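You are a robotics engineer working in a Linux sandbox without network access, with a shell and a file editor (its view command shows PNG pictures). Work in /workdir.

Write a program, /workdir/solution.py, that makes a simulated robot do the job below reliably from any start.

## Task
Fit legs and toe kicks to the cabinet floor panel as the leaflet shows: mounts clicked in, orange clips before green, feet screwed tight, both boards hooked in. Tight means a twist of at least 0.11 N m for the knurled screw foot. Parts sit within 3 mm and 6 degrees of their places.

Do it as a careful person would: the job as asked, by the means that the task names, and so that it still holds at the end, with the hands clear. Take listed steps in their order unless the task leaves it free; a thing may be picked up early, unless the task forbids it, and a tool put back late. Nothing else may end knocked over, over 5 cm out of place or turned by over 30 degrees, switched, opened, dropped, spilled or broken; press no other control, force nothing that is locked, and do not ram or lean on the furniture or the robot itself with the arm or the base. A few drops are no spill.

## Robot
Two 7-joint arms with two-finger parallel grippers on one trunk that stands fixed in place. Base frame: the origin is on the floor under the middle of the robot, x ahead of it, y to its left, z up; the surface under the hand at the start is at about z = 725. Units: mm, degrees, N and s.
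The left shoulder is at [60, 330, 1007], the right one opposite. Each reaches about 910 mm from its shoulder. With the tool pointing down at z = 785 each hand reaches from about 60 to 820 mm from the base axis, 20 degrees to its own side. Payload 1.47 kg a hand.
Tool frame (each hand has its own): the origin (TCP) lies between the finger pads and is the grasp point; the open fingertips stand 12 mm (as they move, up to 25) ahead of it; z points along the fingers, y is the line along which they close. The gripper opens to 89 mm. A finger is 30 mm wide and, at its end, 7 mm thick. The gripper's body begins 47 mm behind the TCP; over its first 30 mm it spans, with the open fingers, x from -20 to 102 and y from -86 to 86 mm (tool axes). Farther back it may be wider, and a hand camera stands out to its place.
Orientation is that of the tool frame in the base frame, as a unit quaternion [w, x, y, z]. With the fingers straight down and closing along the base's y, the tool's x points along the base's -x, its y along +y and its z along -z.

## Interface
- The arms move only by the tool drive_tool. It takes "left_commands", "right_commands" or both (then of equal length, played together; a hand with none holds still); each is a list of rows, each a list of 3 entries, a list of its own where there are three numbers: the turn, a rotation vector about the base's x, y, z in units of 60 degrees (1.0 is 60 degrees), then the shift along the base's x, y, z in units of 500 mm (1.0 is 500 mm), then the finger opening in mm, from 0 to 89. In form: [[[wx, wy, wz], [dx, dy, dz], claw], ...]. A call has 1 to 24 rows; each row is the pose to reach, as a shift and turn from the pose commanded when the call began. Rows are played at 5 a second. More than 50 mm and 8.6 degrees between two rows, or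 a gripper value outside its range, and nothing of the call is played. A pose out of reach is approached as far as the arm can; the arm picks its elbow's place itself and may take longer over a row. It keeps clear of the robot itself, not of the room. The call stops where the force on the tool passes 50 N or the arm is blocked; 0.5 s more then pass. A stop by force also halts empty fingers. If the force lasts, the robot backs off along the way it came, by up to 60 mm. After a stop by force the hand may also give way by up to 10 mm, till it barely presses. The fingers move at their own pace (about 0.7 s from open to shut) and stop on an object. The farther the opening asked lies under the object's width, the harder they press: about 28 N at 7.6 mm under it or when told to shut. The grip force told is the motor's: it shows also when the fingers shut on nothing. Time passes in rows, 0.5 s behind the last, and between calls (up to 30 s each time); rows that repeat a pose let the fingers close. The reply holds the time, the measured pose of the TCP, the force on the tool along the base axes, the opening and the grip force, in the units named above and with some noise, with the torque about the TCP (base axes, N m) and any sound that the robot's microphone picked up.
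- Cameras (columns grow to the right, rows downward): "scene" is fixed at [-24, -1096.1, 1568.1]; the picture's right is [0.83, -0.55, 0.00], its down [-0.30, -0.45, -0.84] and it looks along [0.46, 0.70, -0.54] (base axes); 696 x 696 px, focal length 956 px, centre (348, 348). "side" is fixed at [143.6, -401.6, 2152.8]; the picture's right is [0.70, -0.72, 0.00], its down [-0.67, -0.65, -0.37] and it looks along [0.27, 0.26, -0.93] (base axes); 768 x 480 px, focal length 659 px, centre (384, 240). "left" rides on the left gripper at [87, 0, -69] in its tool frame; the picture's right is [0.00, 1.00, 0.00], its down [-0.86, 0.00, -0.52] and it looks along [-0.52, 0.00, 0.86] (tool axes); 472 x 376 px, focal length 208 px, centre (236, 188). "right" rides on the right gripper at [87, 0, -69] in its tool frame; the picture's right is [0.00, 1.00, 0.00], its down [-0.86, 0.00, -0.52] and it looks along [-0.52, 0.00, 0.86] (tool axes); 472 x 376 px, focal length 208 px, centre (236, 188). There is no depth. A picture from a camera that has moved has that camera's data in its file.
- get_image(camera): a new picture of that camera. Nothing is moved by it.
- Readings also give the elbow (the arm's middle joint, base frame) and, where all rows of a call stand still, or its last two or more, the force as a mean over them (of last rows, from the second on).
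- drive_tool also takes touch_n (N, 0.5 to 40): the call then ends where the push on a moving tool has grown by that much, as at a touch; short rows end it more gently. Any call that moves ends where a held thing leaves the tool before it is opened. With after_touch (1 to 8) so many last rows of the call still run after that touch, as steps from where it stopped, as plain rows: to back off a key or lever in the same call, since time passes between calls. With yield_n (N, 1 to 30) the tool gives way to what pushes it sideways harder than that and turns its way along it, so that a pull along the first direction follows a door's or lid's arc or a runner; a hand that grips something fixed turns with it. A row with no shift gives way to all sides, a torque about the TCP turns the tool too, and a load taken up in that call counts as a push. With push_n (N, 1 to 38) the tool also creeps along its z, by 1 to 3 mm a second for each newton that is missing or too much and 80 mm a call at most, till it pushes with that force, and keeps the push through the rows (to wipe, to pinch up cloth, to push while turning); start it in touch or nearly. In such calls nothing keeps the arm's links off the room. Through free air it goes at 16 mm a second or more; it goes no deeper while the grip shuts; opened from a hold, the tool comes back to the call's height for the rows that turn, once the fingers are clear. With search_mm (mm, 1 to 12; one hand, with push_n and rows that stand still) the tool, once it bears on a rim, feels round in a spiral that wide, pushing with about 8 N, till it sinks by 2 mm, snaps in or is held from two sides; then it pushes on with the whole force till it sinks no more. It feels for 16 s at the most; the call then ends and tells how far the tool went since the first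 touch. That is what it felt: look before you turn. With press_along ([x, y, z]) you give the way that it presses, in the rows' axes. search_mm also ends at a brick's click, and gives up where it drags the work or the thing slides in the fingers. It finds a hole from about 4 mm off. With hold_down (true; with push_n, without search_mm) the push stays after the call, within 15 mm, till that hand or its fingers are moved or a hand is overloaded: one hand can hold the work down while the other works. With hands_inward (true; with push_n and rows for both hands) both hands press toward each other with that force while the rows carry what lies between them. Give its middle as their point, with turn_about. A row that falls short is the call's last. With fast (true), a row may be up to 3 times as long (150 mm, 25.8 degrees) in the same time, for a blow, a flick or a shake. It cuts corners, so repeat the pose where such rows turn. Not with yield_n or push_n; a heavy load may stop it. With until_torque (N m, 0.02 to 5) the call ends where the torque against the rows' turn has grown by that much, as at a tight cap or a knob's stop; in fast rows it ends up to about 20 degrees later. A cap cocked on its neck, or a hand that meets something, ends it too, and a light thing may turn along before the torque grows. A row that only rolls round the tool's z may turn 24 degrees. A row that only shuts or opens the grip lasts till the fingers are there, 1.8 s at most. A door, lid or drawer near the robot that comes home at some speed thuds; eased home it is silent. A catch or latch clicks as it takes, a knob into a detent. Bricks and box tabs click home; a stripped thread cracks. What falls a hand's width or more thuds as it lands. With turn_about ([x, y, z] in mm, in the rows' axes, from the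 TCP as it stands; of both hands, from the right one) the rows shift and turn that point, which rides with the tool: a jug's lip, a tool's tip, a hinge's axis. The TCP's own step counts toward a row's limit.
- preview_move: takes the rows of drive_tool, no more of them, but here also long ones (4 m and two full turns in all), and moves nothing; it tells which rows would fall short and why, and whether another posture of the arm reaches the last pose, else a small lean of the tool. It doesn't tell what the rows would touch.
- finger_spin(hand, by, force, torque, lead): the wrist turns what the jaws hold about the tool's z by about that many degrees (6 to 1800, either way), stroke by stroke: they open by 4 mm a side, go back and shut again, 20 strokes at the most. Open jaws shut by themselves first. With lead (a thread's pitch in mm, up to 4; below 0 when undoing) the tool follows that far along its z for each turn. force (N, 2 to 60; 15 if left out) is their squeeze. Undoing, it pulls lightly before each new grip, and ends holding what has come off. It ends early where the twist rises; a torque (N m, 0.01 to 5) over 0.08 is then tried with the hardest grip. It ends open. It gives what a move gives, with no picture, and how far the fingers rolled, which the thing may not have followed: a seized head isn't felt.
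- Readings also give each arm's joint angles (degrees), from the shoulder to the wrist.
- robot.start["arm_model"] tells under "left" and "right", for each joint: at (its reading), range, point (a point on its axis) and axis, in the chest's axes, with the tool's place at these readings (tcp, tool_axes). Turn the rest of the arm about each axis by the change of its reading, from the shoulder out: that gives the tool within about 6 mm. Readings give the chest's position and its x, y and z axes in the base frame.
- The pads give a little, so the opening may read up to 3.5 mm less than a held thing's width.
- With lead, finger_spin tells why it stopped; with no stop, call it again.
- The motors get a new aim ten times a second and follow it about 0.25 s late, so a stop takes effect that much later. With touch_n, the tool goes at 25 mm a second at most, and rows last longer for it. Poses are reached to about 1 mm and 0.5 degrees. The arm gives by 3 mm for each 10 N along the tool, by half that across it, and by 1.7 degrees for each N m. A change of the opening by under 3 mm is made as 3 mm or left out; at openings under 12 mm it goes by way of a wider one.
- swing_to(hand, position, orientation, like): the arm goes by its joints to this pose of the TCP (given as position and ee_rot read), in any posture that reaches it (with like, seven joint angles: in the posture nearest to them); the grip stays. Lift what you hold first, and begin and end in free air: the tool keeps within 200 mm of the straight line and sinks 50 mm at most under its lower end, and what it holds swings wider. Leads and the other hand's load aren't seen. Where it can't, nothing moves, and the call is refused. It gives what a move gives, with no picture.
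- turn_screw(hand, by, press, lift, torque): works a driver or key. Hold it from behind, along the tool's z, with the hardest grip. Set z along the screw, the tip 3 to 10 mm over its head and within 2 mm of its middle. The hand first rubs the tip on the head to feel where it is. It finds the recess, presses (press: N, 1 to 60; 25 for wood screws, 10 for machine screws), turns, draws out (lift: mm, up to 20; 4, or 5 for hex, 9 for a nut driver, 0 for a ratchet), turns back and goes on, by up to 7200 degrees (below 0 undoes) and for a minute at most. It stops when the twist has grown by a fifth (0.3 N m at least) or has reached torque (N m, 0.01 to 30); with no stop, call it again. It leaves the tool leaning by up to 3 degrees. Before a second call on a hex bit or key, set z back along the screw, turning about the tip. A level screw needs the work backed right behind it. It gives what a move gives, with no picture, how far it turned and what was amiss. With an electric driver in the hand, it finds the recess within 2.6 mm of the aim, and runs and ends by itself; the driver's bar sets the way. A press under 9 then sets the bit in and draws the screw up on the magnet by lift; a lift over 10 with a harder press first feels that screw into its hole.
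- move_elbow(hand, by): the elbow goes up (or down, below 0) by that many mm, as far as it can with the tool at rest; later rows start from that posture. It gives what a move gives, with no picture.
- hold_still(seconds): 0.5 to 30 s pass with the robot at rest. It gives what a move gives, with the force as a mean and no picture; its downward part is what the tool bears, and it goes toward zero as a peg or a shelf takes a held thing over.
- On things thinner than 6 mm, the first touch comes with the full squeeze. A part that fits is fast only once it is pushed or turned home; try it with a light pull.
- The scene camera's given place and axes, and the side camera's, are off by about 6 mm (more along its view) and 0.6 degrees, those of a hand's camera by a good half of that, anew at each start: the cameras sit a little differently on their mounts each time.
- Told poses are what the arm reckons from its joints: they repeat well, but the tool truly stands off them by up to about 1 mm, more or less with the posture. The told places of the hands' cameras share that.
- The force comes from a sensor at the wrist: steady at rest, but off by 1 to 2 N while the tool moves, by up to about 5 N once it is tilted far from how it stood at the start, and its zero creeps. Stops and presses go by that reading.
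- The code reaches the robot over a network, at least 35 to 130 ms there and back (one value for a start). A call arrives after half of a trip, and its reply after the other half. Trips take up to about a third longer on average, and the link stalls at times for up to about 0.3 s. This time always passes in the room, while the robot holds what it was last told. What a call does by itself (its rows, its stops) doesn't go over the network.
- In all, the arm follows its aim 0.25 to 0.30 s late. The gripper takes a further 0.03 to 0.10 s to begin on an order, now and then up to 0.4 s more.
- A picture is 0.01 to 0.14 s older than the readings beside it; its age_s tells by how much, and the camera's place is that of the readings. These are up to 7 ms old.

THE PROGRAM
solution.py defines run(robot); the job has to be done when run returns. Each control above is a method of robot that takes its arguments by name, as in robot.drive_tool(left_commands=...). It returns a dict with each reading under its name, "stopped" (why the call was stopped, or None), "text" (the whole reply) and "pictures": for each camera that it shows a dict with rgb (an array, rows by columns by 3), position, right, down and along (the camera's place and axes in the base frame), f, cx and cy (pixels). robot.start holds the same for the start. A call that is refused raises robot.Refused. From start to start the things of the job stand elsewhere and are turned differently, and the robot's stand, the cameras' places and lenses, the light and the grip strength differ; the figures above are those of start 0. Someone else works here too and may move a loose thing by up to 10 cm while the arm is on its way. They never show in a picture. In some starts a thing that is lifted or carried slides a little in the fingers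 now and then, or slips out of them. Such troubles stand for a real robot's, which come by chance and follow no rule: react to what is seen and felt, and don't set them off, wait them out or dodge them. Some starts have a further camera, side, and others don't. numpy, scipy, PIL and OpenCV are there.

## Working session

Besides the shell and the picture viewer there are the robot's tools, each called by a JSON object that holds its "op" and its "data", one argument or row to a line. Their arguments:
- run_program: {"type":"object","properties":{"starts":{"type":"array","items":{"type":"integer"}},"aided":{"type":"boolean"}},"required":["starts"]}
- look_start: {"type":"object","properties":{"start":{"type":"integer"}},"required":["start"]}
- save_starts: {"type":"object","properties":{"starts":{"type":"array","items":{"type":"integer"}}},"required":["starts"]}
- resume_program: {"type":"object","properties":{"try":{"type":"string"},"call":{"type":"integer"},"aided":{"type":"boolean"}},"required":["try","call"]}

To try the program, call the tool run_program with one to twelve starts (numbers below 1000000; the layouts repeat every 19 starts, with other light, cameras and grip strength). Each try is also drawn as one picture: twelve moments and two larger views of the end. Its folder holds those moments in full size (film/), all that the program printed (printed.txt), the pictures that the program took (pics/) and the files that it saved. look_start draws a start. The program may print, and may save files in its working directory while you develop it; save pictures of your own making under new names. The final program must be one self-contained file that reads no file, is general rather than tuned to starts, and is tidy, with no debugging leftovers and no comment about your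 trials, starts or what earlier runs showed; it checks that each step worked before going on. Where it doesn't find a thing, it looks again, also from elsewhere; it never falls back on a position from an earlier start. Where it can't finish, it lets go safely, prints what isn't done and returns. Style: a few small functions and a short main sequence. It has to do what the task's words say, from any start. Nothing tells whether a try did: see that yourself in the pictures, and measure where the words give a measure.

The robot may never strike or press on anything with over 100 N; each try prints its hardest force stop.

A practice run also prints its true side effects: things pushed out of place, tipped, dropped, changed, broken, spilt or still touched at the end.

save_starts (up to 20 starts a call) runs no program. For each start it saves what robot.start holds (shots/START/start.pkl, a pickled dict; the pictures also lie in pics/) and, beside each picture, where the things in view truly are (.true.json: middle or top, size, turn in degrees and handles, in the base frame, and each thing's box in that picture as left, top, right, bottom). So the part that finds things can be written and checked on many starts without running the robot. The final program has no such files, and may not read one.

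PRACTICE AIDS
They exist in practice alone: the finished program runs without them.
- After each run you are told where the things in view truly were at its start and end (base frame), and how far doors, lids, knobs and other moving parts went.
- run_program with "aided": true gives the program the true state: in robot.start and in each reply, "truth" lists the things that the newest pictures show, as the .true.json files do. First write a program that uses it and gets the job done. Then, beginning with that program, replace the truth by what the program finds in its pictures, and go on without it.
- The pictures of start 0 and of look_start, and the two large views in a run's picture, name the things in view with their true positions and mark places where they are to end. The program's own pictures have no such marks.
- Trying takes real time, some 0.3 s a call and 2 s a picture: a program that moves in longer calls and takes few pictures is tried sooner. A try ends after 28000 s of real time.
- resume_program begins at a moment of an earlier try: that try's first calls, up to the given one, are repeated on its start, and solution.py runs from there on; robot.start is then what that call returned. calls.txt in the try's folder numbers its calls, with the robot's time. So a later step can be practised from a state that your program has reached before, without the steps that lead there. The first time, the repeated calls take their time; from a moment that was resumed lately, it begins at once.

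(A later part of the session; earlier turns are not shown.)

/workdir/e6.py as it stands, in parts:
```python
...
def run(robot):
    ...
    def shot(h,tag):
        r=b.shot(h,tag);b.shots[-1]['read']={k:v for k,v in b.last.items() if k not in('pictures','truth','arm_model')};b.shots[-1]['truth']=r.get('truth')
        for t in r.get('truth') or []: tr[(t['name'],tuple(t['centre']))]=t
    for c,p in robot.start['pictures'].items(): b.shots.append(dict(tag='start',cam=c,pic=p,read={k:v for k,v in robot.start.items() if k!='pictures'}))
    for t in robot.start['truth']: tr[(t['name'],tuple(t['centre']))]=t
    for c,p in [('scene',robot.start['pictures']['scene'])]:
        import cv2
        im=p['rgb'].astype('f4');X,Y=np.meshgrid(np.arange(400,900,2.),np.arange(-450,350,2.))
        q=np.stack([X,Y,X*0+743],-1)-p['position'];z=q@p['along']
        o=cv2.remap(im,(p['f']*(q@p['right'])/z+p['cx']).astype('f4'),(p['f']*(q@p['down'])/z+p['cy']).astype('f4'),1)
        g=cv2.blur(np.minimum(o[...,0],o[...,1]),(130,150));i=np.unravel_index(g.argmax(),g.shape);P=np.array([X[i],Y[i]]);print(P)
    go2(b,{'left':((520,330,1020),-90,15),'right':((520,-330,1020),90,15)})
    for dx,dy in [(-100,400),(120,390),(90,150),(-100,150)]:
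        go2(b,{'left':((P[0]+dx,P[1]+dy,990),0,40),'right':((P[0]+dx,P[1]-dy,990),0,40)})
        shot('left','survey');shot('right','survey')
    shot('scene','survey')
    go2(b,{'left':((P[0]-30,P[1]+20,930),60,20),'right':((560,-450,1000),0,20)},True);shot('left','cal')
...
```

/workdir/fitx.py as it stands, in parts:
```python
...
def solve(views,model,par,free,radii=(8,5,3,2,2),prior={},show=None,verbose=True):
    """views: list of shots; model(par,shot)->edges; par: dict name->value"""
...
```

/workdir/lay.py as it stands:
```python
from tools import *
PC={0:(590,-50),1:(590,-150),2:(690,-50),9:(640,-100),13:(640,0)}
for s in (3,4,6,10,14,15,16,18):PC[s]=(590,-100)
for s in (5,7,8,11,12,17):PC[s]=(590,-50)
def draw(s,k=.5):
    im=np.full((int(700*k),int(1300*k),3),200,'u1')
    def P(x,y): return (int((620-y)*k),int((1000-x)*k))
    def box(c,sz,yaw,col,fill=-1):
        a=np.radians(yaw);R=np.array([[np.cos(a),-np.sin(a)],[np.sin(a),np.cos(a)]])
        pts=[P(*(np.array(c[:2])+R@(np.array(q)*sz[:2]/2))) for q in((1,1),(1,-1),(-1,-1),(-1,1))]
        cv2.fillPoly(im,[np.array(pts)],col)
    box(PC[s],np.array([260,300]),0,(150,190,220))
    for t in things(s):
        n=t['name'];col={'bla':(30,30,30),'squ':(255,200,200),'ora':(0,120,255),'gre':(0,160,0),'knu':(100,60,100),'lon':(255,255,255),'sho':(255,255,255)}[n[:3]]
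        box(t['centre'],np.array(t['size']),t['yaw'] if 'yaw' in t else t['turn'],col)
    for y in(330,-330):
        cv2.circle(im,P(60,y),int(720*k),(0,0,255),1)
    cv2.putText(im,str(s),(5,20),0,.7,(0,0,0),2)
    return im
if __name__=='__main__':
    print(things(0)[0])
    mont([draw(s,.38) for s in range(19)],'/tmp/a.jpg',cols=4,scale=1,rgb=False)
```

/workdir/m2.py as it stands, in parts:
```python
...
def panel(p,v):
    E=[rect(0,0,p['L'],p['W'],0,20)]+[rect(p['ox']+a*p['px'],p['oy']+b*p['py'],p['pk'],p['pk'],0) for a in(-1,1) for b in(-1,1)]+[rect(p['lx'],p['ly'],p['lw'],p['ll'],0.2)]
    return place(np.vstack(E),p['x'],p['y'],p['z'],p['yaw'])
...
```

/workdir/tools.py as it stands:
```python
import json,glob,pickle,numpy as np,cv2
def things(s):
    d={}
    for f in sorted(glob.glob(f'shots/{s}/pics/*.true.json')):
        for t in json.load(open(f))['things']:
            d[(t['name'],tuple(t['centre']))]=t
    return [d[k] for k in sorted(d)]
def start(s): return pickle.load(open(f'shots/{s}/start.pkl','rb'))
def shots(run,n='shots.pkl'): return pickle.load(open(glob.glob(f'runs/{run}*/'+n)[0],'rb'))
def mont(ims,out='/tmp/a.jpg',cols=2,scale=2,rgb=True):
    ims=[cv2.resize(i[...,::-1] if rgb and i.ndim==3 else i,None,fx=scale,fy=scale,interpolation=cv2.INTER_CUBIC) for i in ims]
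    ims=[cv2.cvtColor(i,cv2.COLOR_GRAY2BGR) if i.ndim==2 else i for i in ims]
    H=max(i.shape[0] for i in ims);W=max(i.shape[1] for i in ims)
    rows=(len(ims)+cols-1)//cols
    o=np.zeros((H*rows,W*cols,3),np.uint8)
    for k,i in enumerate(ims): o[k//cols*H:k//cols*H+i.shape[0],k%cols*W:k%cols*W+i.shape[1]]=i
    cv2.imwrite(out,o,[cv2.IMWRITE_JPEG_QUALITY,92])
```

View /tmp/a.jpg

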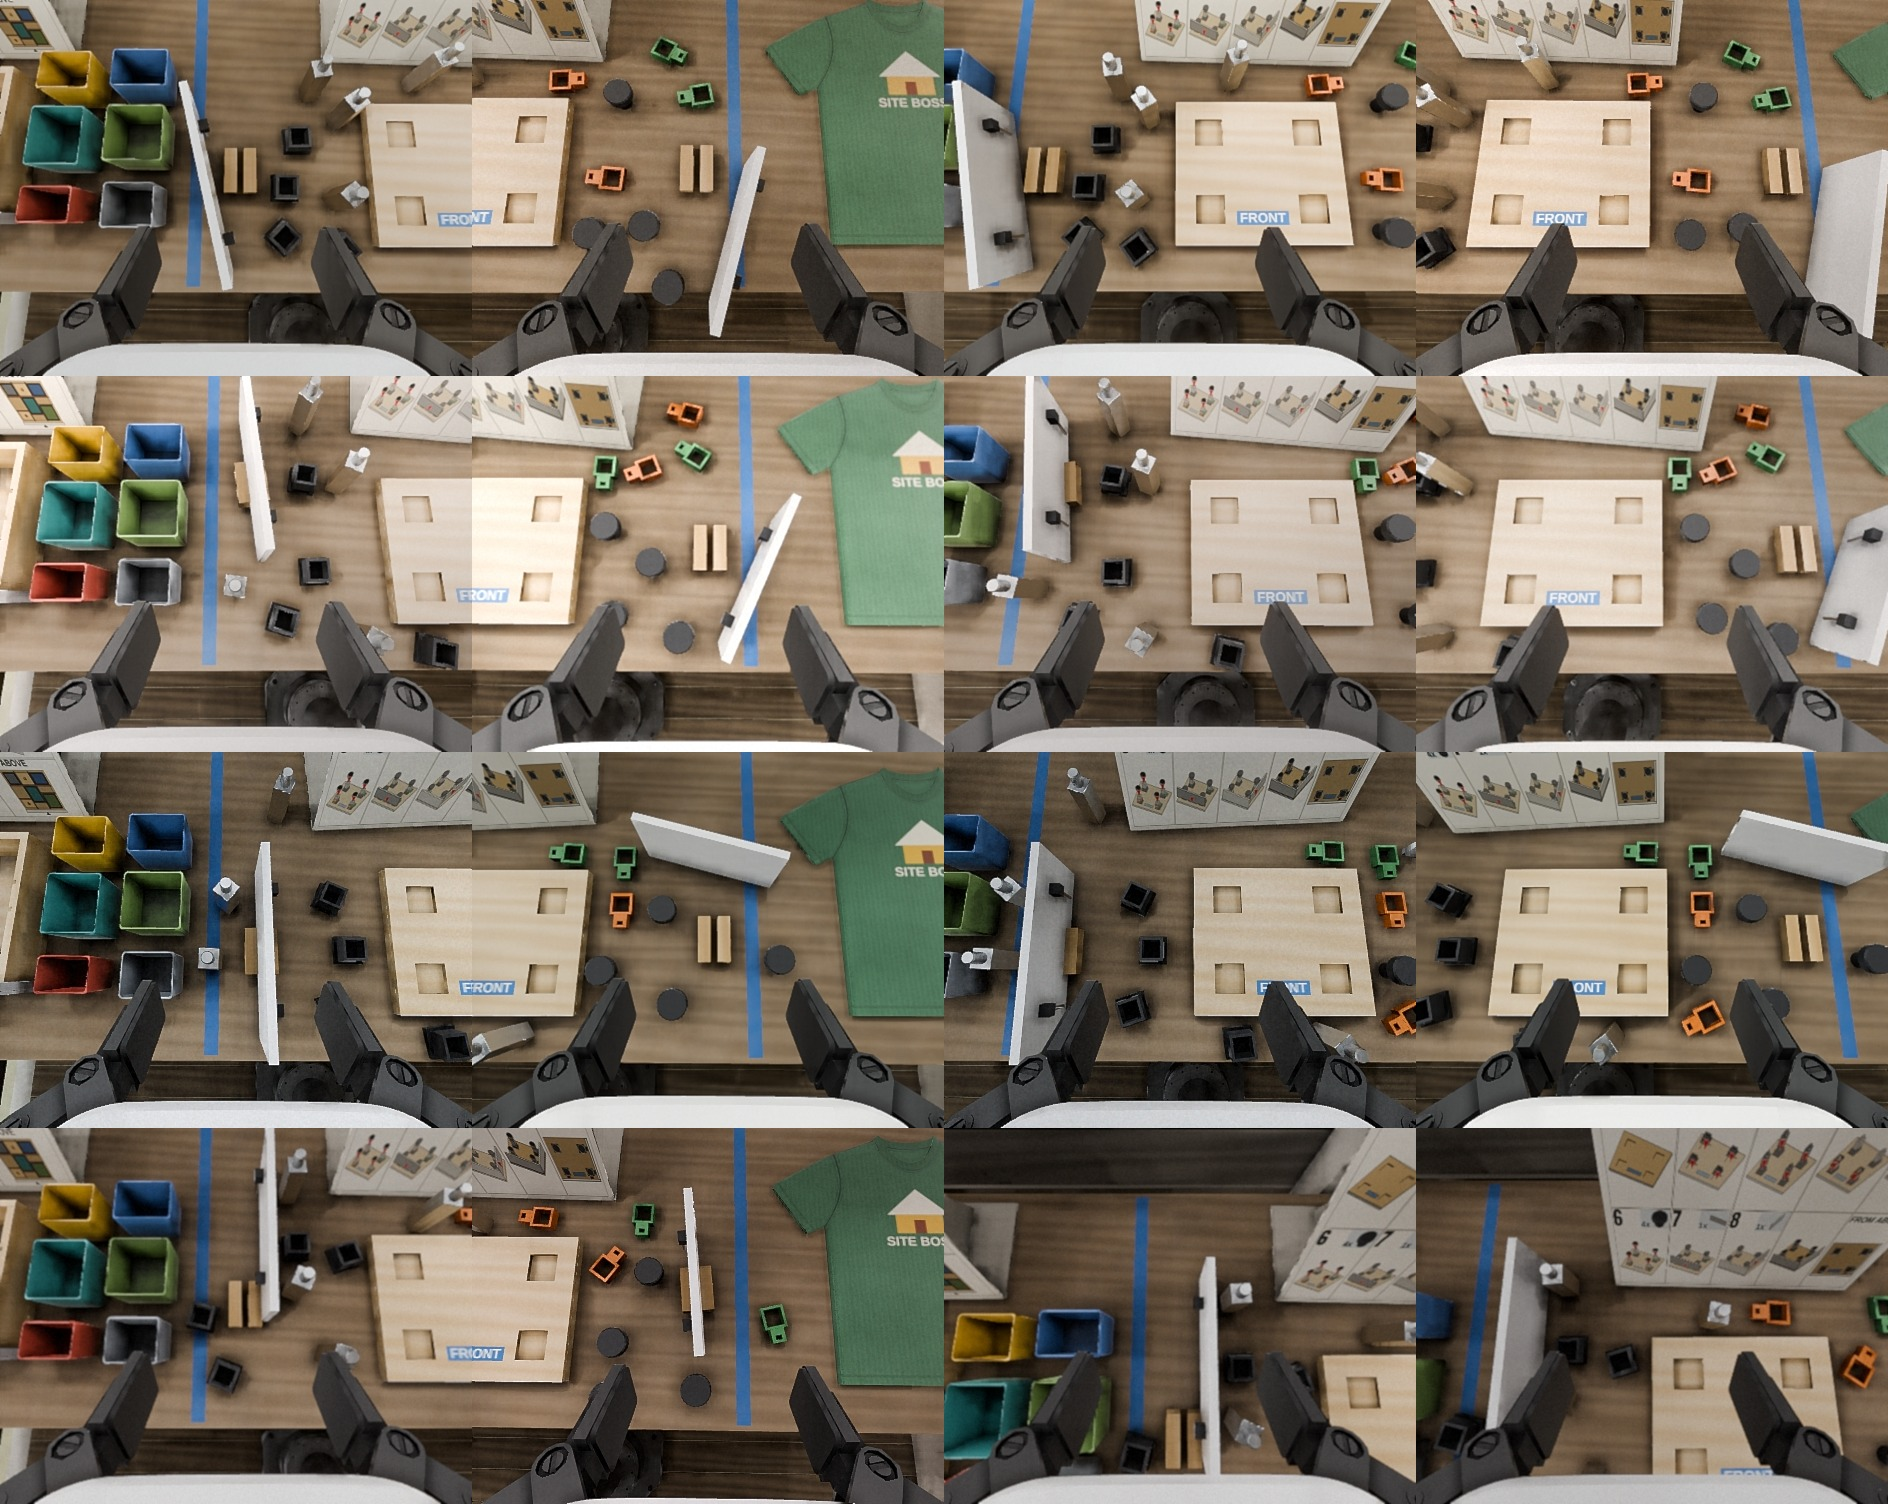

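```bash
mkdir -p /workdir/src && cd /workdir && cat > src/a_geometry.py <<'E'
"""Fits mounts, legs, clips, feet and toe kicks to the cabinet floor panel. Units: mm, degrees, N."""
import itertools
from dataclasses import dataclass, field

import cv2
import numpy as np
from numpy.linalg import inv, norm
from scipy.spatial.transform import Rotation


# ---------------------------------------------------------------- poses (4 x 4 matrices)

def rigid(shift=(0, 0, 0), turn=(0, 0, 0)):
    pose = np.eye(4)
    pose[:3, :3], pose[:3, 3] = cv2.Rodrigues(np.radians(np.array(turn, float)))[0], shift
    return pose


def at(x=0, y=0, z=0, yaw=0):
    return rigid((x, y, z), (0, 0, yaw))


def apply(pose, points):
    return points @ pose[:3, :3].T + pose[:3, 3]


def turn_of(pose):
    return Rotation.from_matrix(pose[:3, :3]).as_rotvec(degrees=True)


def heading(vector):
    return np.degrees(np.arctan2(vector[1], vector[0]))


def wrap(angle, period=360):
    return (angle + period / 2) % period - period / 2


def apart(a, b):
    return norm(a[:2, 3] - b[:2, 3])


# ---------------------------------------------------------------- shapes

def box(x, y, z):
    """A solid row: middle, half size, 0. Each argument is a width about zero or a (low, high) pair."""
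    low, high = np.array([(-s / 2, s / 2) if np.isscalar(s) else sorted(s) for s in (x, y, z)]).T
    return [[*(low + high) / 2, *(high - low) / 2, 0]]


def drum(radius, z, x=0, y=0):
    """A solid row like that of box(), for an upright cylinder."""
    return [[x, y, np.mean(z), radius, radius, (z[1] - z[0]) / 2, 1]]


def ring(outer, inner, z):
    return [row for s in (-.5, .5) for row in
            box((s * inner, s * outer), outer, z) + box(inner, (s * inner, s * outer), z)]


class Shape:
    """A rigid body of boxes and drums, with points (and tangents) along its edges."""

    def __init__(self, solids, spacing=3.):
        self.solids = np.array(solids, float)
        self.middles, self.halves, self.round = self.solids[:, :3], self.solids[:, 3:6], self.solids[:, 6] > 0
        self.low, self.high = (self.middles - self.halves).min(0), (self.middles + self.halves).max(0)
        self.edges = np.vstack([self.solid_edges(row, spacing) for row in self.solids])

    def solid_edges(self, row, spacing):
        middle, half, rows = row[:3], row[3:6], []
        if row[6]:
            a = np.linspace(0, 2 * np.pi, int(2 * np.pi * half[0] / spacing) + 4, endpoint=False)
            out, tangent = np.c_[np.cos(a), np.sin(a), 0 * a], np.c_[-np.sin(a), np.cos(a), 0 * a]
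            rows = [np.c_[middle + out * half[0] + [0, 0, s * half[2]], tangent, out] for s in (-1, 1)]
        else:
            for axis, s, t in itertools.product(range(3), (-1, 1), (-1, 1)):
                tangent, u, v = np.roll(np.eye(3), -axis, 0)
                count = int(round(2 * half[axis] / spacing))
                steps = ((np.arange(count) + .5) / max(count, 1) * 2 - 1)[:, None]
                rows.append(np.c_[middle + (s * u + t * v + steps * tangent) * half, np.tile([*tangent, *u], (count, 1))])
        rows = np.vstack(rows)
        u, v = rows[:, 6:] * .1, np.cross(rows[:, 3:6], rows[:, 6:]) * .1
        filled = sum(self.contains(rows[:, :3] + s * u + t * v) for s in (-1, 1) for t in (-1, 1))
        return rows[filled == 1, :6]

    def contains(self, points):
        d = np.abs(points[:, None] - self.middles) / self.halves
        return ((d.max(2) < 1) & ~(self.round & (np.hypot(d[..., 0], d[..., 1]) > 1))).any(1)

    def hides(self, eye, points):
        """Which points lie behind this body for the eye; both in the body's frame."""
        start, ray = (eye - self.middles) / (self.halves - .2), (points - eye)[:, None] / (self.halves - .2) + 1e-9
        near, far = -start / ray - 1 / np.abs(ray), -start / ray + 1 / np.abs(ray)
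        a, b = (ray[..., :2] ** 2).sum(2), (ray * start)[..., :2].sum(2)
        root = np.sqrt(np.maximum(b * b - a * ((start[:, :2] ** 2).sum(1) - 1), 0))
        near[:, self.round, 0], far[:, self.round, 0] = ((-b - root) / a)[:, self.round], ((root - b) / a)[:, self.round]
        return (np.maximum(near.max(2), 0) < np.minimum(far.min(2), 1)).any(1)
E
cat > src/b_shapes.py <<'E'


def panel_solids():
    solids = box(260, 300, (0, 12))
    for y in ((-150, -115.3), (-64.7, 64.7), (115.3, 150)):
        solids += box(260, y, (12, 18))
    for x, y in itertools.product(((-130, -95.3), (-44.7, 44.7), (95.3, 130)), ((-115.3, -64.7), (64.7, 115.3))):
        solids += box(x, y, (12, 18))
    return solids + box((-96.7, -73), 89.6, (18, 18.2))


def board_solids(length, pins):
    return box(length, (-12, 0), (0, 100)) + [row for x in pins for row in
                                              box((x - 9, x + 9), (0, 16), (58, 72)) + drum(3, (27.5, 58), x, 10)]


def finger_reach(opening):
    """How far the fingertips stand ahead of the TCP."""
    return -29.9 + np.sqrt(55 ** 2 - (opening / 2 - 9) ** 2)


def gripper_solids(opening):
    tip, gap = finger_reach(opening), opening / 2
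    solids = (box(44, 100, (-77, -45)) + box(80, 124, (-150, -70)) + box((78, 118), 36, (-100, -55))
              + box((40, 100), 30, (-130, -90)) + box((-62, -35), 44, (-118, -72)) + drum(50, (-260, -150)))
    for s in (-1, 1):
        solids += (box(30, (s * gap, s * (gap + 8)), (tip - 18, tip)) + box(30, (s * gap, s * (gap + 14)), (tip - 38, tip - 18))
                   + box(32, (s * gap, s * (gap + 28)), (tip - 52, tip - 36)) + box(36, (s * gap, s * (gap + 42)), (-100, tip - 50)))
    return solids


CLIP = (ring(40, 30.6, (0, 14)) + box((20, 32.35), 24.4, (0, 14)) + box((39.65, 44.6), 24.4, (0, 14))
        + box((32.35, 39.65), (5.2, 12.2), (0, 14)) + box((32.35, 39.65), (-12.2, -5.2), (0, 14)))
SHAPES = {
    'panel': Shape(panel_solids(), 8),
    'mount': Shape(box(50, 50, (0, 6)) + box(40, 40, (6, 8)) + ring(40, 30.8, (8, 30))),
    'leg': Shape(box(30, 30, (0, 75)) + drum(8, (75, 95))),
    'orange clip': Shape(CLIP, 2.5),
    'green clip': Shape(CLIP, 2.5),
    'foot': Shape(drum(14.2, (0, 23.5)) + drum(23.5, (23.5, 37))),
    'long board': Shape(board_solids(296, (-90, 90)), 5),
    'short board': Shape(board_solids(243, (-76.5, 63.5)), 5),
}
E
cat > src/c_view.py <<'E'


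# ---------------------------------------------------------------- seeing

class View:
    """A picture, the pose of its camera, and the bodies (shape, pose) known to stand in it."""

    def __init__(self, picture, correction=np.eye(4), screens=()):
        self.tones = 16 * np.sqrt(picture['rgb'].astype('f4') + 4)
        self.focal, self.centre = picture['f'], np.array([picture['cx'], picture['cy']]) - .5
        told = at(*picture['position'])
        told[:3, :3] = Rotation.from_matrix(np.transpose([picture[k] for k in ('right', 'down', 'along')])).as_matrix()
        self.camera, self.screens = told @ correction, list(screens)

    def pixels(self, points):
        """Of points in the camera's frame."""
        return self.focal * points[..., :2] / np.maximum(points[..., 2:], 1) + self.centre

    def sample(self, pixels, image=None):
        pixels = pixels.astype('f4')
        return cv2.remap(self.tones if image is None else image, pixels, None, cv2.INTER_CUBIC, borderMode=cv2.BORDER_REPLICATE)

    def sees(self, points, bodies=()):
        pixels = self.pixels(apply(inv(self.camera), points))
        seen = (np.abs(pixels - self.centre) < self.centre - 3).all(1)
        for shape, pose in [*self.screens, *bodies]:
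            back = inv(pose)
            seen[seen] = ~shape.hides(apply(back, self.camera[:3, 3]), apply(back, points[seen]))
        return seen

    def profiles(self, edges, relative, radius):
        """For edges at a pose in the camera's frame: their pixels, their normals, and the contrast across them."""
        pixels = self.pixels(apply(relative, edges[:, :3]))
        along = self.pixels(apply(relative, edges[:, :3] + .1 * edges[:, 3:])) - pixels
        along /= norm(along, axis=1)[:, None] + 1e-9
        normals, steps = along[:, ::-1] * [1, -1], np.arange(-radius - 1, radius + 1.1, .5)
        tones = sum(self.sample((pixels + k * along)[:, None] + steps[:, None] * normals[:, None]) for k in (-1, 0, 1)) / 3
        return pixels, normals, norm(tones[:, 2:] - tones[:, :-2], axis=2)

    def match(self, edges, relative, radius):
        """The picture's nearest strong edge across each model edge: normal, offset along it, and whether one is there."""
        pixels, normals, contrast = self.profiles(edges, relative, radius)
        steps = np.arange(-radius, radius + .1, .5)
        left, middle, right = contrast[:, :-2], contrast[:, 1:-1], contrast[:, 2:]
        peaks = middle * (middle >= left) * (middle > right) * np.exp(-(steps / radius) ** 2)
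        best = np.arange(len(edges)), peaks.argmax(1)
        shift = steps[best[1]] + (left - right)[best] / np.minimum(4 * (left + right - 2 * middle)[best], -1e-6)
        return normals, (pixels * normals).sum(1) + shift, peaks[best] > 5


def adjust(sightings, relative, spread, radii):
    """The parameters x, near zero within their spread, that lay each (view, edges) at relative(x, view) on its picture."""
    spread = np.array(spread, float)
    free, x = np.diag(spread)[spread > 0], np.zeros(len(spread))
    for radius in radii:
        matches = [view.match(edges, relative(x, view), radius) for view, edges in sightings]

        def misses(x):
            return np.concatenate([((view.pixels(apply(relative(x, view), edges[:, :3])) * normals).sum(1) - offsets)[found]
                                   for (view, edges), (normals, offsets, found) in zip(sightings, matches)])
        miss, step = misses(x), np.zeros(len(free))
        slopes = np.transpose([(misses(x + 1e-4 * axis) - miss) / 1e-4 for axis in free])
        for _ in range(5):
            weighted = slopes.T / (1 + ((miss + slopes @ step) / max(.3, radius / 4)) ** 2)
            step = -np.linalg.solve(weighted @ slopes + np.eye(len(free)), weighted @ miss + x[spread > 0] / spread[spread > 0])
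        x = x + step @ free
    return x


def plan_view(views, height, corner, size, pitch):
    """The edge directions (doubled angle) that the views agree on in a level plane, on a grid from that corner."""
    grid = np.dstack([*np.meshgrid(*[corner[i] + pitch * np.arange(size[i]) for i in (0, 1)]), np.full(size[::-1], height)])
    total, count = 0, .5
    for view in views:
        coarse = grid[::4, ::4]
        seen = view.sees(coarse.reshape(-1, 3)).reshape(coarse.shape[:2]).astype('f4')
        seen = cv2.erode(seen, np.ones((3, 3))).repeat(4, 0).repeat(4, 1)[:size[1], :size[0], None]
        plan = view.sample(view.pixels(apply(inv(view.camera), grid)))
        gx, gy = (cv2.Sobel(plan, -1, k, 1 - k, scale=1 / 8) for k in (1, 0))
        power = (gx * gx + gy * gy).sum(2, keepdims=True)
        total = total + seen * np.dstack([(gx * gx - gy * gy).sum(2), 2 * (gx * gy).sum(2)]) / (power + 8 ** 2)
        count = count + seen
    return total / count
E
cat > dev.py <<'E'
import glob,time
from tools import *
for f in sorted(glob.glob('/workdir/src/*.py')): exec(compile(open(f).read(),f,'exec'))
from lay import PC
RUNS=sorted(p[5:] for p in glob.glob('runs/01[01]_*'))
def toolpose(read,h):
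    q=read[h+'_ee_rot'];T=at(*read[h+'_position']);T[:3,:3]=Rotation.from_quat([*q[1:],q[0]]).as_matrix();return T
_G={}
def grip(o):
    o=round(o)
    if o not in _G:_G[o]=Shape(gripper_solids(o),1000)
    return _G[o]
def mkview(s,cal={}):
    h=s['cam'];v=View(s['pic'],cal.get(h,np.eye(4)),[(grip(s['read'][h+'_opening']),toolpose(s['read'],h))] if h in('left','right') else []);v.cam=h;v.rgb=s['pic']['rgb'];v.tag=s['tag'];return v
def overlay(v,items,zoom=True,size=400):
    """items: list of (edges in base, colour)"""
    U=[v.pixels(apply(inv(v.camera),P[:,:3])) for P,c in items]
    if zoom:
        u=U[0] if len(U[0]) else np.array([[0,0],[400,400.]]);c=(u.max(0)+u.min(0))/2;h=max((u.max(0)-u.min(0)).max()/2*1.4,20);k=size/2/h;W=H=size
    else: c=v.centre;k=size/400;W,H=int(v.rgb.shape[1]*k),int(v.rgb.shape[0]*k)
    A=np.array([[k,0,W/2-k*c[0]],[0,k,H/2-k*c[1]]]);w=cv2.warpAffine((255*(v.rgb/255)**.7).astype('u1'),A,(W,H),flags=cv2.INTER_CUBIC)
    for u,(P,col) in zip(U,items):
        for q in u:
            if np.abs(q).max()<2000: cv2.circle(w,tuple((((q-c)*k+[W/2,H/2])*16).astype(int)),16,col,-1,cv2.LINE_AA,4)
    return w
E
cat > t1.py <<'E'
from dev import *
cals={}
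sh=SHAPES['panel'];E=sh.edges[(sh.edges[:,2]>17.9)&(sh.edges[:,5]==0)]
out=[]
for r in RUNS:
    S=shots(r);s0=int(r.split('start')[1])%19;t0=time.time()
    P=at(*PC[s0],725)
    V=[mkview(s) for s in S if s['cam'] in('left','right') and s['tag'] in('start','survey','cal')]
    sg=[(v,E[v.sees(apply(P,E[:,:3]))]) for v in V];sg=[s for s in sg if len(s[1])>30]
    def rel(x,v):
        c=x[6:12] if v.cam=='left' else x[12:]
        return inv(v.camera@rigid(c[:3],c[3:]))@P@rigid(x[:3],x[3:6])
    x=adjust(sg,rel,[10,10,2,0,0,3]+[4,4,4,.4,.4,.4]*2,(8,8,6,4,3,2,2))
    res=[]
    for v,e in sg:
        n,o,f=v.match(e,rel(x,v),2);res.append(np.median(np.abs((v.pixels(apply(rel(x,v),e[:,:3]))*n).sum(1)-o)[f]))
    print(r,x.round(2),np.round(res,2),round(time.time()-t0,2))
    cals[r]=({'left':rigid(x[6:9],x[9:12]),'right':rigid(x[12:15],x[15:])},P@rigid(x[:3],x[3:6]))
pickle.dump(cals,open('cals.pkl','wb'))
E
python3 -c "
import numpy as np;np.set_printoptions(linewidth=250,suppress=True);exec(open('t1.py').read())"
```

```text
Traceback (most recent call last):
  File "<string>", line 2, in <module>
    import numpy as np;np.set_printoptions(linewidth=250,suppress=True);exec(open('t1.py').read())
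                                                                        ~~~~^^^^^^^^^^^^^^^^^^^^^^
  File "<string>", line 13, in <module>
  File "/workdir/src/c_view.py", line 61, in adjust
    miss, step = misses(x), np.zeros(len(free))
                 ~~~~~~^^^
  File "/workdir/src/c_view.py", line 59, in misses
    return np.concatenate([((view.pixels(apply(relative(x, view), edges[:, :3])) * normals).sum(1) - offsets)[found]
           ~~~~~~~~~~~~~~^^^^^^^^^^^^^^^^^^^^^^^^^^^^^^^^^^^^^^^^^^^^^^^^^^^^^^^^^^^^^^^^^^^^^^^^^^^^^^^^^^^^^^^^^^^
ValueError: need at least one array to concatenate
```

```bash
cd /workdir && python3 - <<'E'
s=open('src/b_shapes.py').read()
s=s.replace("""    solids = (box(44, 100, (-77, -45)) + box(80, 124, (-150, -70)) + box((78, 118), 36, (-100, -55))
              + box((40, 100), 30, (-130, -90)) + box((-62, -35), 44, (-118, -72)) + drum(50, (-260, -150)))
""","""    solids = box(44, 100, (-77, -45)) + box(80, 124, (-150, -70))
""")
open('src/b_shapes.py','w').write(s)
s=open('dev.py').read()
s=s.replace("from tools import *","from tools import *\nnp.set_printoptions(linewidth=250,suppress=True)")
open('dev.py','w').write(s)
E
python3 t1.py
```

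```text
010_start1 [-0.23  0.43  0.62  0.    0.    0.19  2.38  2.56  0.28  0.12 -0.19 -0.2   1.15  0.41 -2.69  0.16 -0.18 -0.04] [0.36 0.24 0.81 0.45 0.26 0.66 0.27 0.36 0.48 0.35 0.32 0.2 ] 0.32
010_start2 [-0.11  0.18  0.41  0.    0.   -0.1  -0.72 -2.32 -9.14  0.2   0.09  0.14 -1.41  0.62  0.01 -0.22 -0.06  0.14] [0.23 0.47 0.71 0.24 0.37 0.29 0.33 0.27 0.25 0.2  0.32 0.17 0.12 0.16] 0.37
010_start6 [ 0.29 -1.01  1.84  0.    0.    0.05  0.1   0.14 -4.66 -0.16 -0.15 -0.5  -2.23  3.66  4.79  0.12  0.04  0.  ] [0.35 0.36 0.34 0.54 0.33 0.84 0.32 0.38 0.44 0.54 0.56 0.64] 0.33
010_start9 [-0.67 -0.08  2.93  0.    0.    0.02 -0.96  5.8  -3.69  0.11 -0.04 -0.31  5.07 -0.75 -3.48 -0.29  0.03  0.19] [0.29 0.14 0.15 0.52 0.32 0.37 0.32 0.33 0.29 0.38 0.11 0.2  0.62 0.22] 0.36
011_start19 [-0.55  0.29  1.14  0.    0.    0.21 -0.51  4.68 -4.8   0.16  0.   -0.2  -0.37  3.49 -7.08 -0.17 -0.47  0.32] [0.3  0.14 0.14 0.41 0.39 0.38 0.17 0.37 0.23 0.26 0.32 0.4  0.43 0.2 ] 0.36
011_start22 [ -0.48  -0.66   1.63   0.     0.    -0.11  -0.54  -2.6  -12.76   0.05  -0.08   0.26  -2.32   0.73   3.32  -0.15  -0.38   0.14] [0.39 0.5  0.21 0.58 0.41 1.06 0.38 0.34 0.55 0.45 0.74 0.45 0.63 0.48] 0.33
011_start23 [ 0.21  1.16  1.32  0.    0.    0.06 -0.85 -0.51 -6.4  -0.06  0.08 -0.2  -2.23  0.54  2.89 -0.28 -0.12 -0.3 ] [0.79 0.29 0.32 0.32 0.41 0.35 0.31 0.55 0.23 0.83 0.37 0.35 0.25 0.36] 0.27
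011_start24 [ 0.01  0.18  1.02  0.    0.   -0.05 -0.55 -2.46  6.03 -0.07  0.09  0.46 -0.35 -0.94 -0.35  0.05 -0.16 -0.18] [0.16 0.18 0.4  0.1  0.54 0.27 0.39 0.23 0.36 0.19 0.46 0.4  0.88 0.19] 0.26
011_start26 [-0.41  0.2  -1.34  0.    0.   -0.15 -1.14  0.59  0.58  0.19  0.02  0.1   3.45  0.34  3.6   0.17 -0.07  0.2 ] [0.25 0.21 0.32 0.31 0.28 0.49 0.44 0.3  0.28 0.31 0.46 0.29 1.1  0.24] 0.34
011_start27 [-0.35  0.16 -2.64  0.    0.   -0.16 -0.14 -3.4   1.62  0.35  0.15  0.42 -0.36  3.73  5.69  0.15 -0.42  0.06] [0.2  0.1  0.38 0.35 0.36 0.44 0.28 0.28] 0.21
011_start29 [ 0.17  0.69  1.89  0.    0.    0.12 -4.52  1.09 -4.42  0.33  0.14 -0.24  2.48 -1.33  2.87  0.29  0.1  -0.22] [0.33 0.3  0.26 0.44 0.16 0.47 0.3  0.47 0.32 0.31 0.4  0.31 0.24 0.31] 0.35
011_start30 [-0.14  0.38  1.75  0.    0.    0.02  0.46 -0.34  1.62 -0.08  0.03 -0.05 -1.73 -3.46  3.54  0.21  0.32 -0.01] [0.54 0.18 0.44 0.29 0.37 0.35 0.29 0.28 0.37 0.29 0.35 0.25 0.66 0.25] 0.39
011_start31 [-0.66  0.43  1.3   0.    0.    0.21 -0.6   3.29 -1.44  0.14  0.32 -0.06 -3.3  -5.84 -2.45 -0.01 -0.29 -0.62] [0.13 0.26 0.39 0.32 0.47 0.33 0.43 0.24 0.43 0.39 0.49 0.48 0.67 0.23] 0.29
011_start32 [-0.95 -0.14 -2.87  0.    0.   -0.12 -9.02 -7.3  -0.31 -0.7   1.13 -0.39 -0.91 -3.86  6.54  0.32  0.09  0.43] [0.18 0.63 0.64 0.75 0.58 0.42 0.57 0.25 0.66 0.2  0.62 0.6  0.32 0.36] 0.21
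011_start33 [-0.72  0.43  1.56  0.    0.    0.1   0.97  2.43  6.32  0.41 -0.38 -0.17  0.12 -1.06 -7.01 -0.09 -0.04 -0.52] [0.39 0.22 0.19 0.28 0.29 0.5  0.19 0.47 0.23 0.41 0.23 0.14 0.28 0.25] 0.24
011_start35 [ 0.37  0.03 -0.16  0.    0.   -0.19 -2.04 -2.42 -3.88 -0.2  -0.03 -0.1  -1.36 -0.19 -4.27  0.22 -0.27  0.27] [0.4  0.21 0.21 0.23 0.46 0.68 0.4  0.23 0.24 0.38 0.48 0.45 0.2  0.37] 0.23
```

```bash
cd /workdir && cat > t2.py <<'E'
from dev import *
cals=pickle.load(open('cals.pkl','rb'))
sh=SHAPES['panel'];E=sh.edges[(sh.edges[:,2]>17.9)&(sh.edges[:,5]==0)]
grp=np.where(E[:,2]>18.1,2,np.where((np.abs(E[:,0])>129)|(np.abs(E[:,1])>149),0,1))
cen=np.where(grp[:,None]==1,np.sign(E[:,:2])*[70,90],np.where(grp[:,None]==2,[-85,0],0))
nn=E[:,[4,3]]*[1,-1];nn*=np.sign(((E[:,:2]-cen)*nn).sum(1))[:,None];nn=np.c_[nn,0*nn[:,0]]
ims=[]
for r in RUNS[:12]:
    S=shots(r);cal,P=cals[r]
    for s in [s for s in S if s['tag']=='cal'][::2]:
        v=mkview(s,cal);line=''
        for g in(.5,1,2):
            v.tones=(255*((v.rgb.astype('f4')+4)/255)**g)
            m=v.sees(apply(P,E[:,:3]));e=E[m]
            rel=lambda x,v:inv(v.camera)@P@rigid(x[:3],x[3:6])
            x=adjust([(v,e)],rel,[5,5,5,1,1,1],(3,2,2))
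            n,o,f=v.match(e,rel(x,v),2);u=v.pixels(apply(rel(x,v),e[:,:3]));res=o-(u*n).sum(1)
            sg=np.sign(((v.pixels(apply(rel(x,v),e[:,:3]+nn[m]))-u)*n).sum(1))
            line+=f" | {np.median(np.abs(res[f])):.2f} {x.round(1)} "+' '.join(f'{np.median((res*sg)[f&(grp[m]==k)]):5.2f}' for k in range(3))
            if g==1 and len(ims)<4: ims.append(overlay(v,[(apply(P@rigid(x[:3],x[3:]),e[:,:3]),(255,0,0))],False,800))
        print(r,s['cam'][0],line)
mont(ims,scale=1)
E
python3 t2.py 2>/dev/null
```

```text
010_start1 l  | 0.13 [-0.1  1.2  0.4  0.1  0.2 -0. ]  0.06 -0.22 -0.10 | 0.12 [-0.1  1.1  0.2  0.1  0.2 -0. ]  0.05 -0.15 -0.05 | 0.09 [-0.1  0.9  0.   0.1  0.2 -0. ]  0.02 -0.04 -0.03
010_start1 r  | 0.29 [ 0.   0.1  0.1 -0.   0.1 -0. ]  0.08 -0.37 -0.45 | 0.24 [ 0.1  0.2 -0.2 -0.   0.1 -0. ]  0.09 -0.22 -0.33 | 0.13 [ 0.1  0.4 -0.8 -0.1  0.1 -0. ]  0.05 -0.01 -0.09
010_start2 l  | 0.18 [-0.1  0.2  1.   0.   0.4 -0. ]  0.13 -0.18 -0.61 | 0.17 [ 0.1 -0.   0.8 -0.   0.3 -0. ]  0.11 -0.12 -0.47 | 0.15 [ 0.2 -0.2  0.5 -0.   0.3 -0. ]  0.10 -0.03 -0.27
010_start2 r  | 0.14 [-0.5 -0.4  0.9 -0.1  0.4  0. ]  0.06 -0.01 -0.35 | 0.13 [-0.5 -0.3  0.9 -0.1  0.4  0. ]  0.06  0.01 -0.30 | 0.12 [-0.4 -0.3  0.8 -0.1  0.4  0. ]  0.04  0.01 -0.24
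010_start6 l  | 0.16 [ 0.1  1.1  0.8  0.2  0.  -0. ]  0.09 -0.13 -0.13 | 0.14 [ 0.1  1.1  0.7  0.2  0.  -0. ]  0.07 -0.10 -0.09 | 0.11 [ 0.1  0.9  0.6  0.2  0.1 -0. ]  0.05 -0.03 -0.06
010_start6 r  | 0.30 [-0.3 -1.2  1.2 -0.4 -0.  -0.1]  0.12 -0.51 -0.71 | 0.26 [-0.3 -1.   0.7 -0.4 -0.  -0.1]  0.11 -0.28 -0.50 | 0.15 [-0.2 -0.6  0.  -0.5 -0.1 -0.1]  0.08 -0.04 -0.10
010_start9 l  | 0.10 [-0.  -0.2 -0.1  0.   0.  -0.1]  0.06 -0.05 -0.05 | 0.12 [-0.  -0.2 -0.1  0.   0.  -0.1]  0.06 -0.06 -0.03 | 0.11 [-0.  -0.2 -0.1  0.   0.  -0.1]  0.06 -0.03 -0.02
010_start9 r  | 0.21 [-0.   1.9 -0.1 -0.   0.   0.1]  0.12 -0.20 -0.31 | 0.16 [ 0.1  2.1 -0.3 -0.  -0.   0.1]  0.11 -0.12 -0.19 | 0.12 [ 0.2  2.2 -0.6 -0.   0.   0.1]  0.06  0.00 -0.10
011_start19 l  | 0.16 [-0.5  0.2  0.5  0.4  0.1  0.1]  0.08 -0.08 -0.18 | 0.13 [-0.5  0.2  0.4  0.4  0.1  0.1]  0.07 -0.05 -0.13 | 0.12 [-0.5  0.1  0.2  0.4  0.1  0.1]  0.05 -0.01 -0.06
011_start19 r  | 0.16 [ 1.5  0.   0.6 -0.   0.1 -0. ]  0.10 -0.11 -0.18 | 0.14 [ 1.5  0.   0.4 -0.   0.1 -0. ]  0.08 -0.05 -0.12 | 0.11 [ 1.5  0.1  0.3 -0.   0.1 -0. ]  0.04  0.01 -0.05
011_start22 l  | 0.18 [0.9 2.  2.8 0.3 0.  0.2]  0.11 -0.28 -0.34 | 0.18 [0.9 1.9 2.5 0.3 0.  0.2]  0.10 -0.21 -0.27 | 0.14 [0.9 1.8 2.2 0.3 0.  0.2]  0.06 -0.06 -0.13
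011_start22 r  | 0.25 [ 0.2 -1.2  1.5 -0.2  0.1 -0.3]  0.14 -0.36 -0.49 | 0.21 [ 0.2 -1.1  1.1 -0.2  0.1 -0.3]  0.13 -0.20 -0.37 | 0.14 [ 0.2 -1.1  0.6 -0.2  0.1 -0.3]  0.07 -0.01 -0.13
011_start23 l  | 0.20 [ 0.9  0.1  0.9  0.1 -0.  -0. ]  0.10 -0.23 -0.23 | 0.17 [ 0.9  0.   0.7  0.  -0.  -0. ]  0.09 -0.16 -0.16 | 0.12 [ 0.9 -0.   0.4  0.  -0.  -0. ]  0.06 -0.04 -0.09
011_start23 r  | 0.15 [-0.2 -0.1  0.7  0.6  0.2  0. ]  0.10 -0.15 -0.14 | 0.14 [-0.2 -0.1  0.5  0.6  0.2  0. ]  0.08 -0.11 -0.09 | 0.11 [-0.2 -0.   0.3  0.6  0.2  0. ]  0.06 -0.03 -0.03
011_start24 l  | 0.18 [ 0.7 -0.4  0.5 -0.1  0.1  0. ]  0.11 -0.19 -0.24 | 0.17 [ 0.7 -0.4  0.3 -0.1  0.1  0. ]  0.10 -0.13 -0.20 | 0.14 [ 0.7 -0.4  0.  -0.1  0.1  0. ]  0.07 -0.02 -0.09
011_start24 r  | 0.13 [-0.8  1.9  0.  -0.1  0.2  0.1]  0.08 -0.07 -0.09 | 0.11 [-0.8  1.9 -0.  -0.1  0.2  0.1]  0.06 -0.04 -0.07 | 0.11 [-0.8  2.  -0.1 -0.1  0.2  0.1]  0.06 -0.01 -0.05
011_start26 l  | 0.16 [ 0.6  0.   1.1 -0.   0.1 -0. ]  0.07 -0.13 -0.16 | 0.14 [ 0.6  0.   1.  -0.   0.1 -0. ]  0.07 -0.09 -0.12 | 0.12 [ 0.7 -0.   0.8 -0.   0.1 -0. ]  0.06  0.00 -0.06
011_start26 r  | 0.52 [-4.5  3.5  0.8 -0.3 -1.  -0.2] -0.14  0.01 -0.16 | 0.54 [-4.3  3.1  1.4 -0.3 -1.1 -0.2] -0.14 -0.09 -0.15 | 0.53 [-3.7  2.5  2.8 -0.7 -0.9 -0.1] -0.09 -0.06 -0.10
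011_start27 l  | 0.15 [ 0.   0.3 -0.2 -0.  -0.  -0. ]  0.10   nan   nan | 0.17 [ 0.   0.2 -0.2 -0.  -0.  -0. ]  0.07   nan   nan | 0.16 [ 0.   0.2 -0.1 -0.   0.   0. ]  0.05   nan   nan
011_start27 r  | 0.21 [ 0.2 -0.   0.1 -0.   0.1  0. ]  0.09 -0.28 -0.40 | 0.18 [ 0.2  0.1 -0.3  0.   0.1  0. ]  0.09 -0.17 -0.27 | 0.12 [ 0.3  0.2 -0.8  0.   0.2  0.1]  0.06  0.01 -0.08
011_start29 l  | 0.13 [0.1 0.8 1.  0.3 0.1 0.1]  0.05 -0.05 -0.07 | 0.13 [0.1 0.8 1.  0.3 0.1 0.1]  0.06 -0.06 -0.06 | 0.13 [0.1 0.8 1.  0.3 0.1 0.1]  0.07 -0.05 -0.04
011_start29 r  | 0.14 [ 0.3 -0.3  0.1  0.2 -0.  -0.1]  0.09 -0.08 -0.13 | 0.13 [ 0.3 -0.2  0.   0.2 -0.  -0.1]  0.08 -0.04 -0.10 | 0.11 [ 0.3 -0.2 -0.1  0.2  0.  -0.1]  0.04  0.01 -0.06
011_start30 l  | 0.20 [ 1.   0.2  0.7  0.1  0.  -0. ]  0.10 -0.14 -0.13 | 0.16 [ 1.1  0.2  0.6  0.1  0.  -0. ]  0.09 -0.07 -0.09 | 0.13 [ 1.1  0.1  0.4  0.1  0.  -0. ]  0.06 -0.04 -0.05
011_start30 r  | 0.18 [-0.7  0.9 -0.4  0.1  0.1  0.1]  0.11 -0.14 -0.18 | 0.15 [-0.6  1.  -0.6  0.1  0.1  0.1]  0.09 -0.05 -0.15 | 0.12 [-0.6  1.  -0.8  0.1  0.1  0.1]  0.03  0.03 -0.09
```

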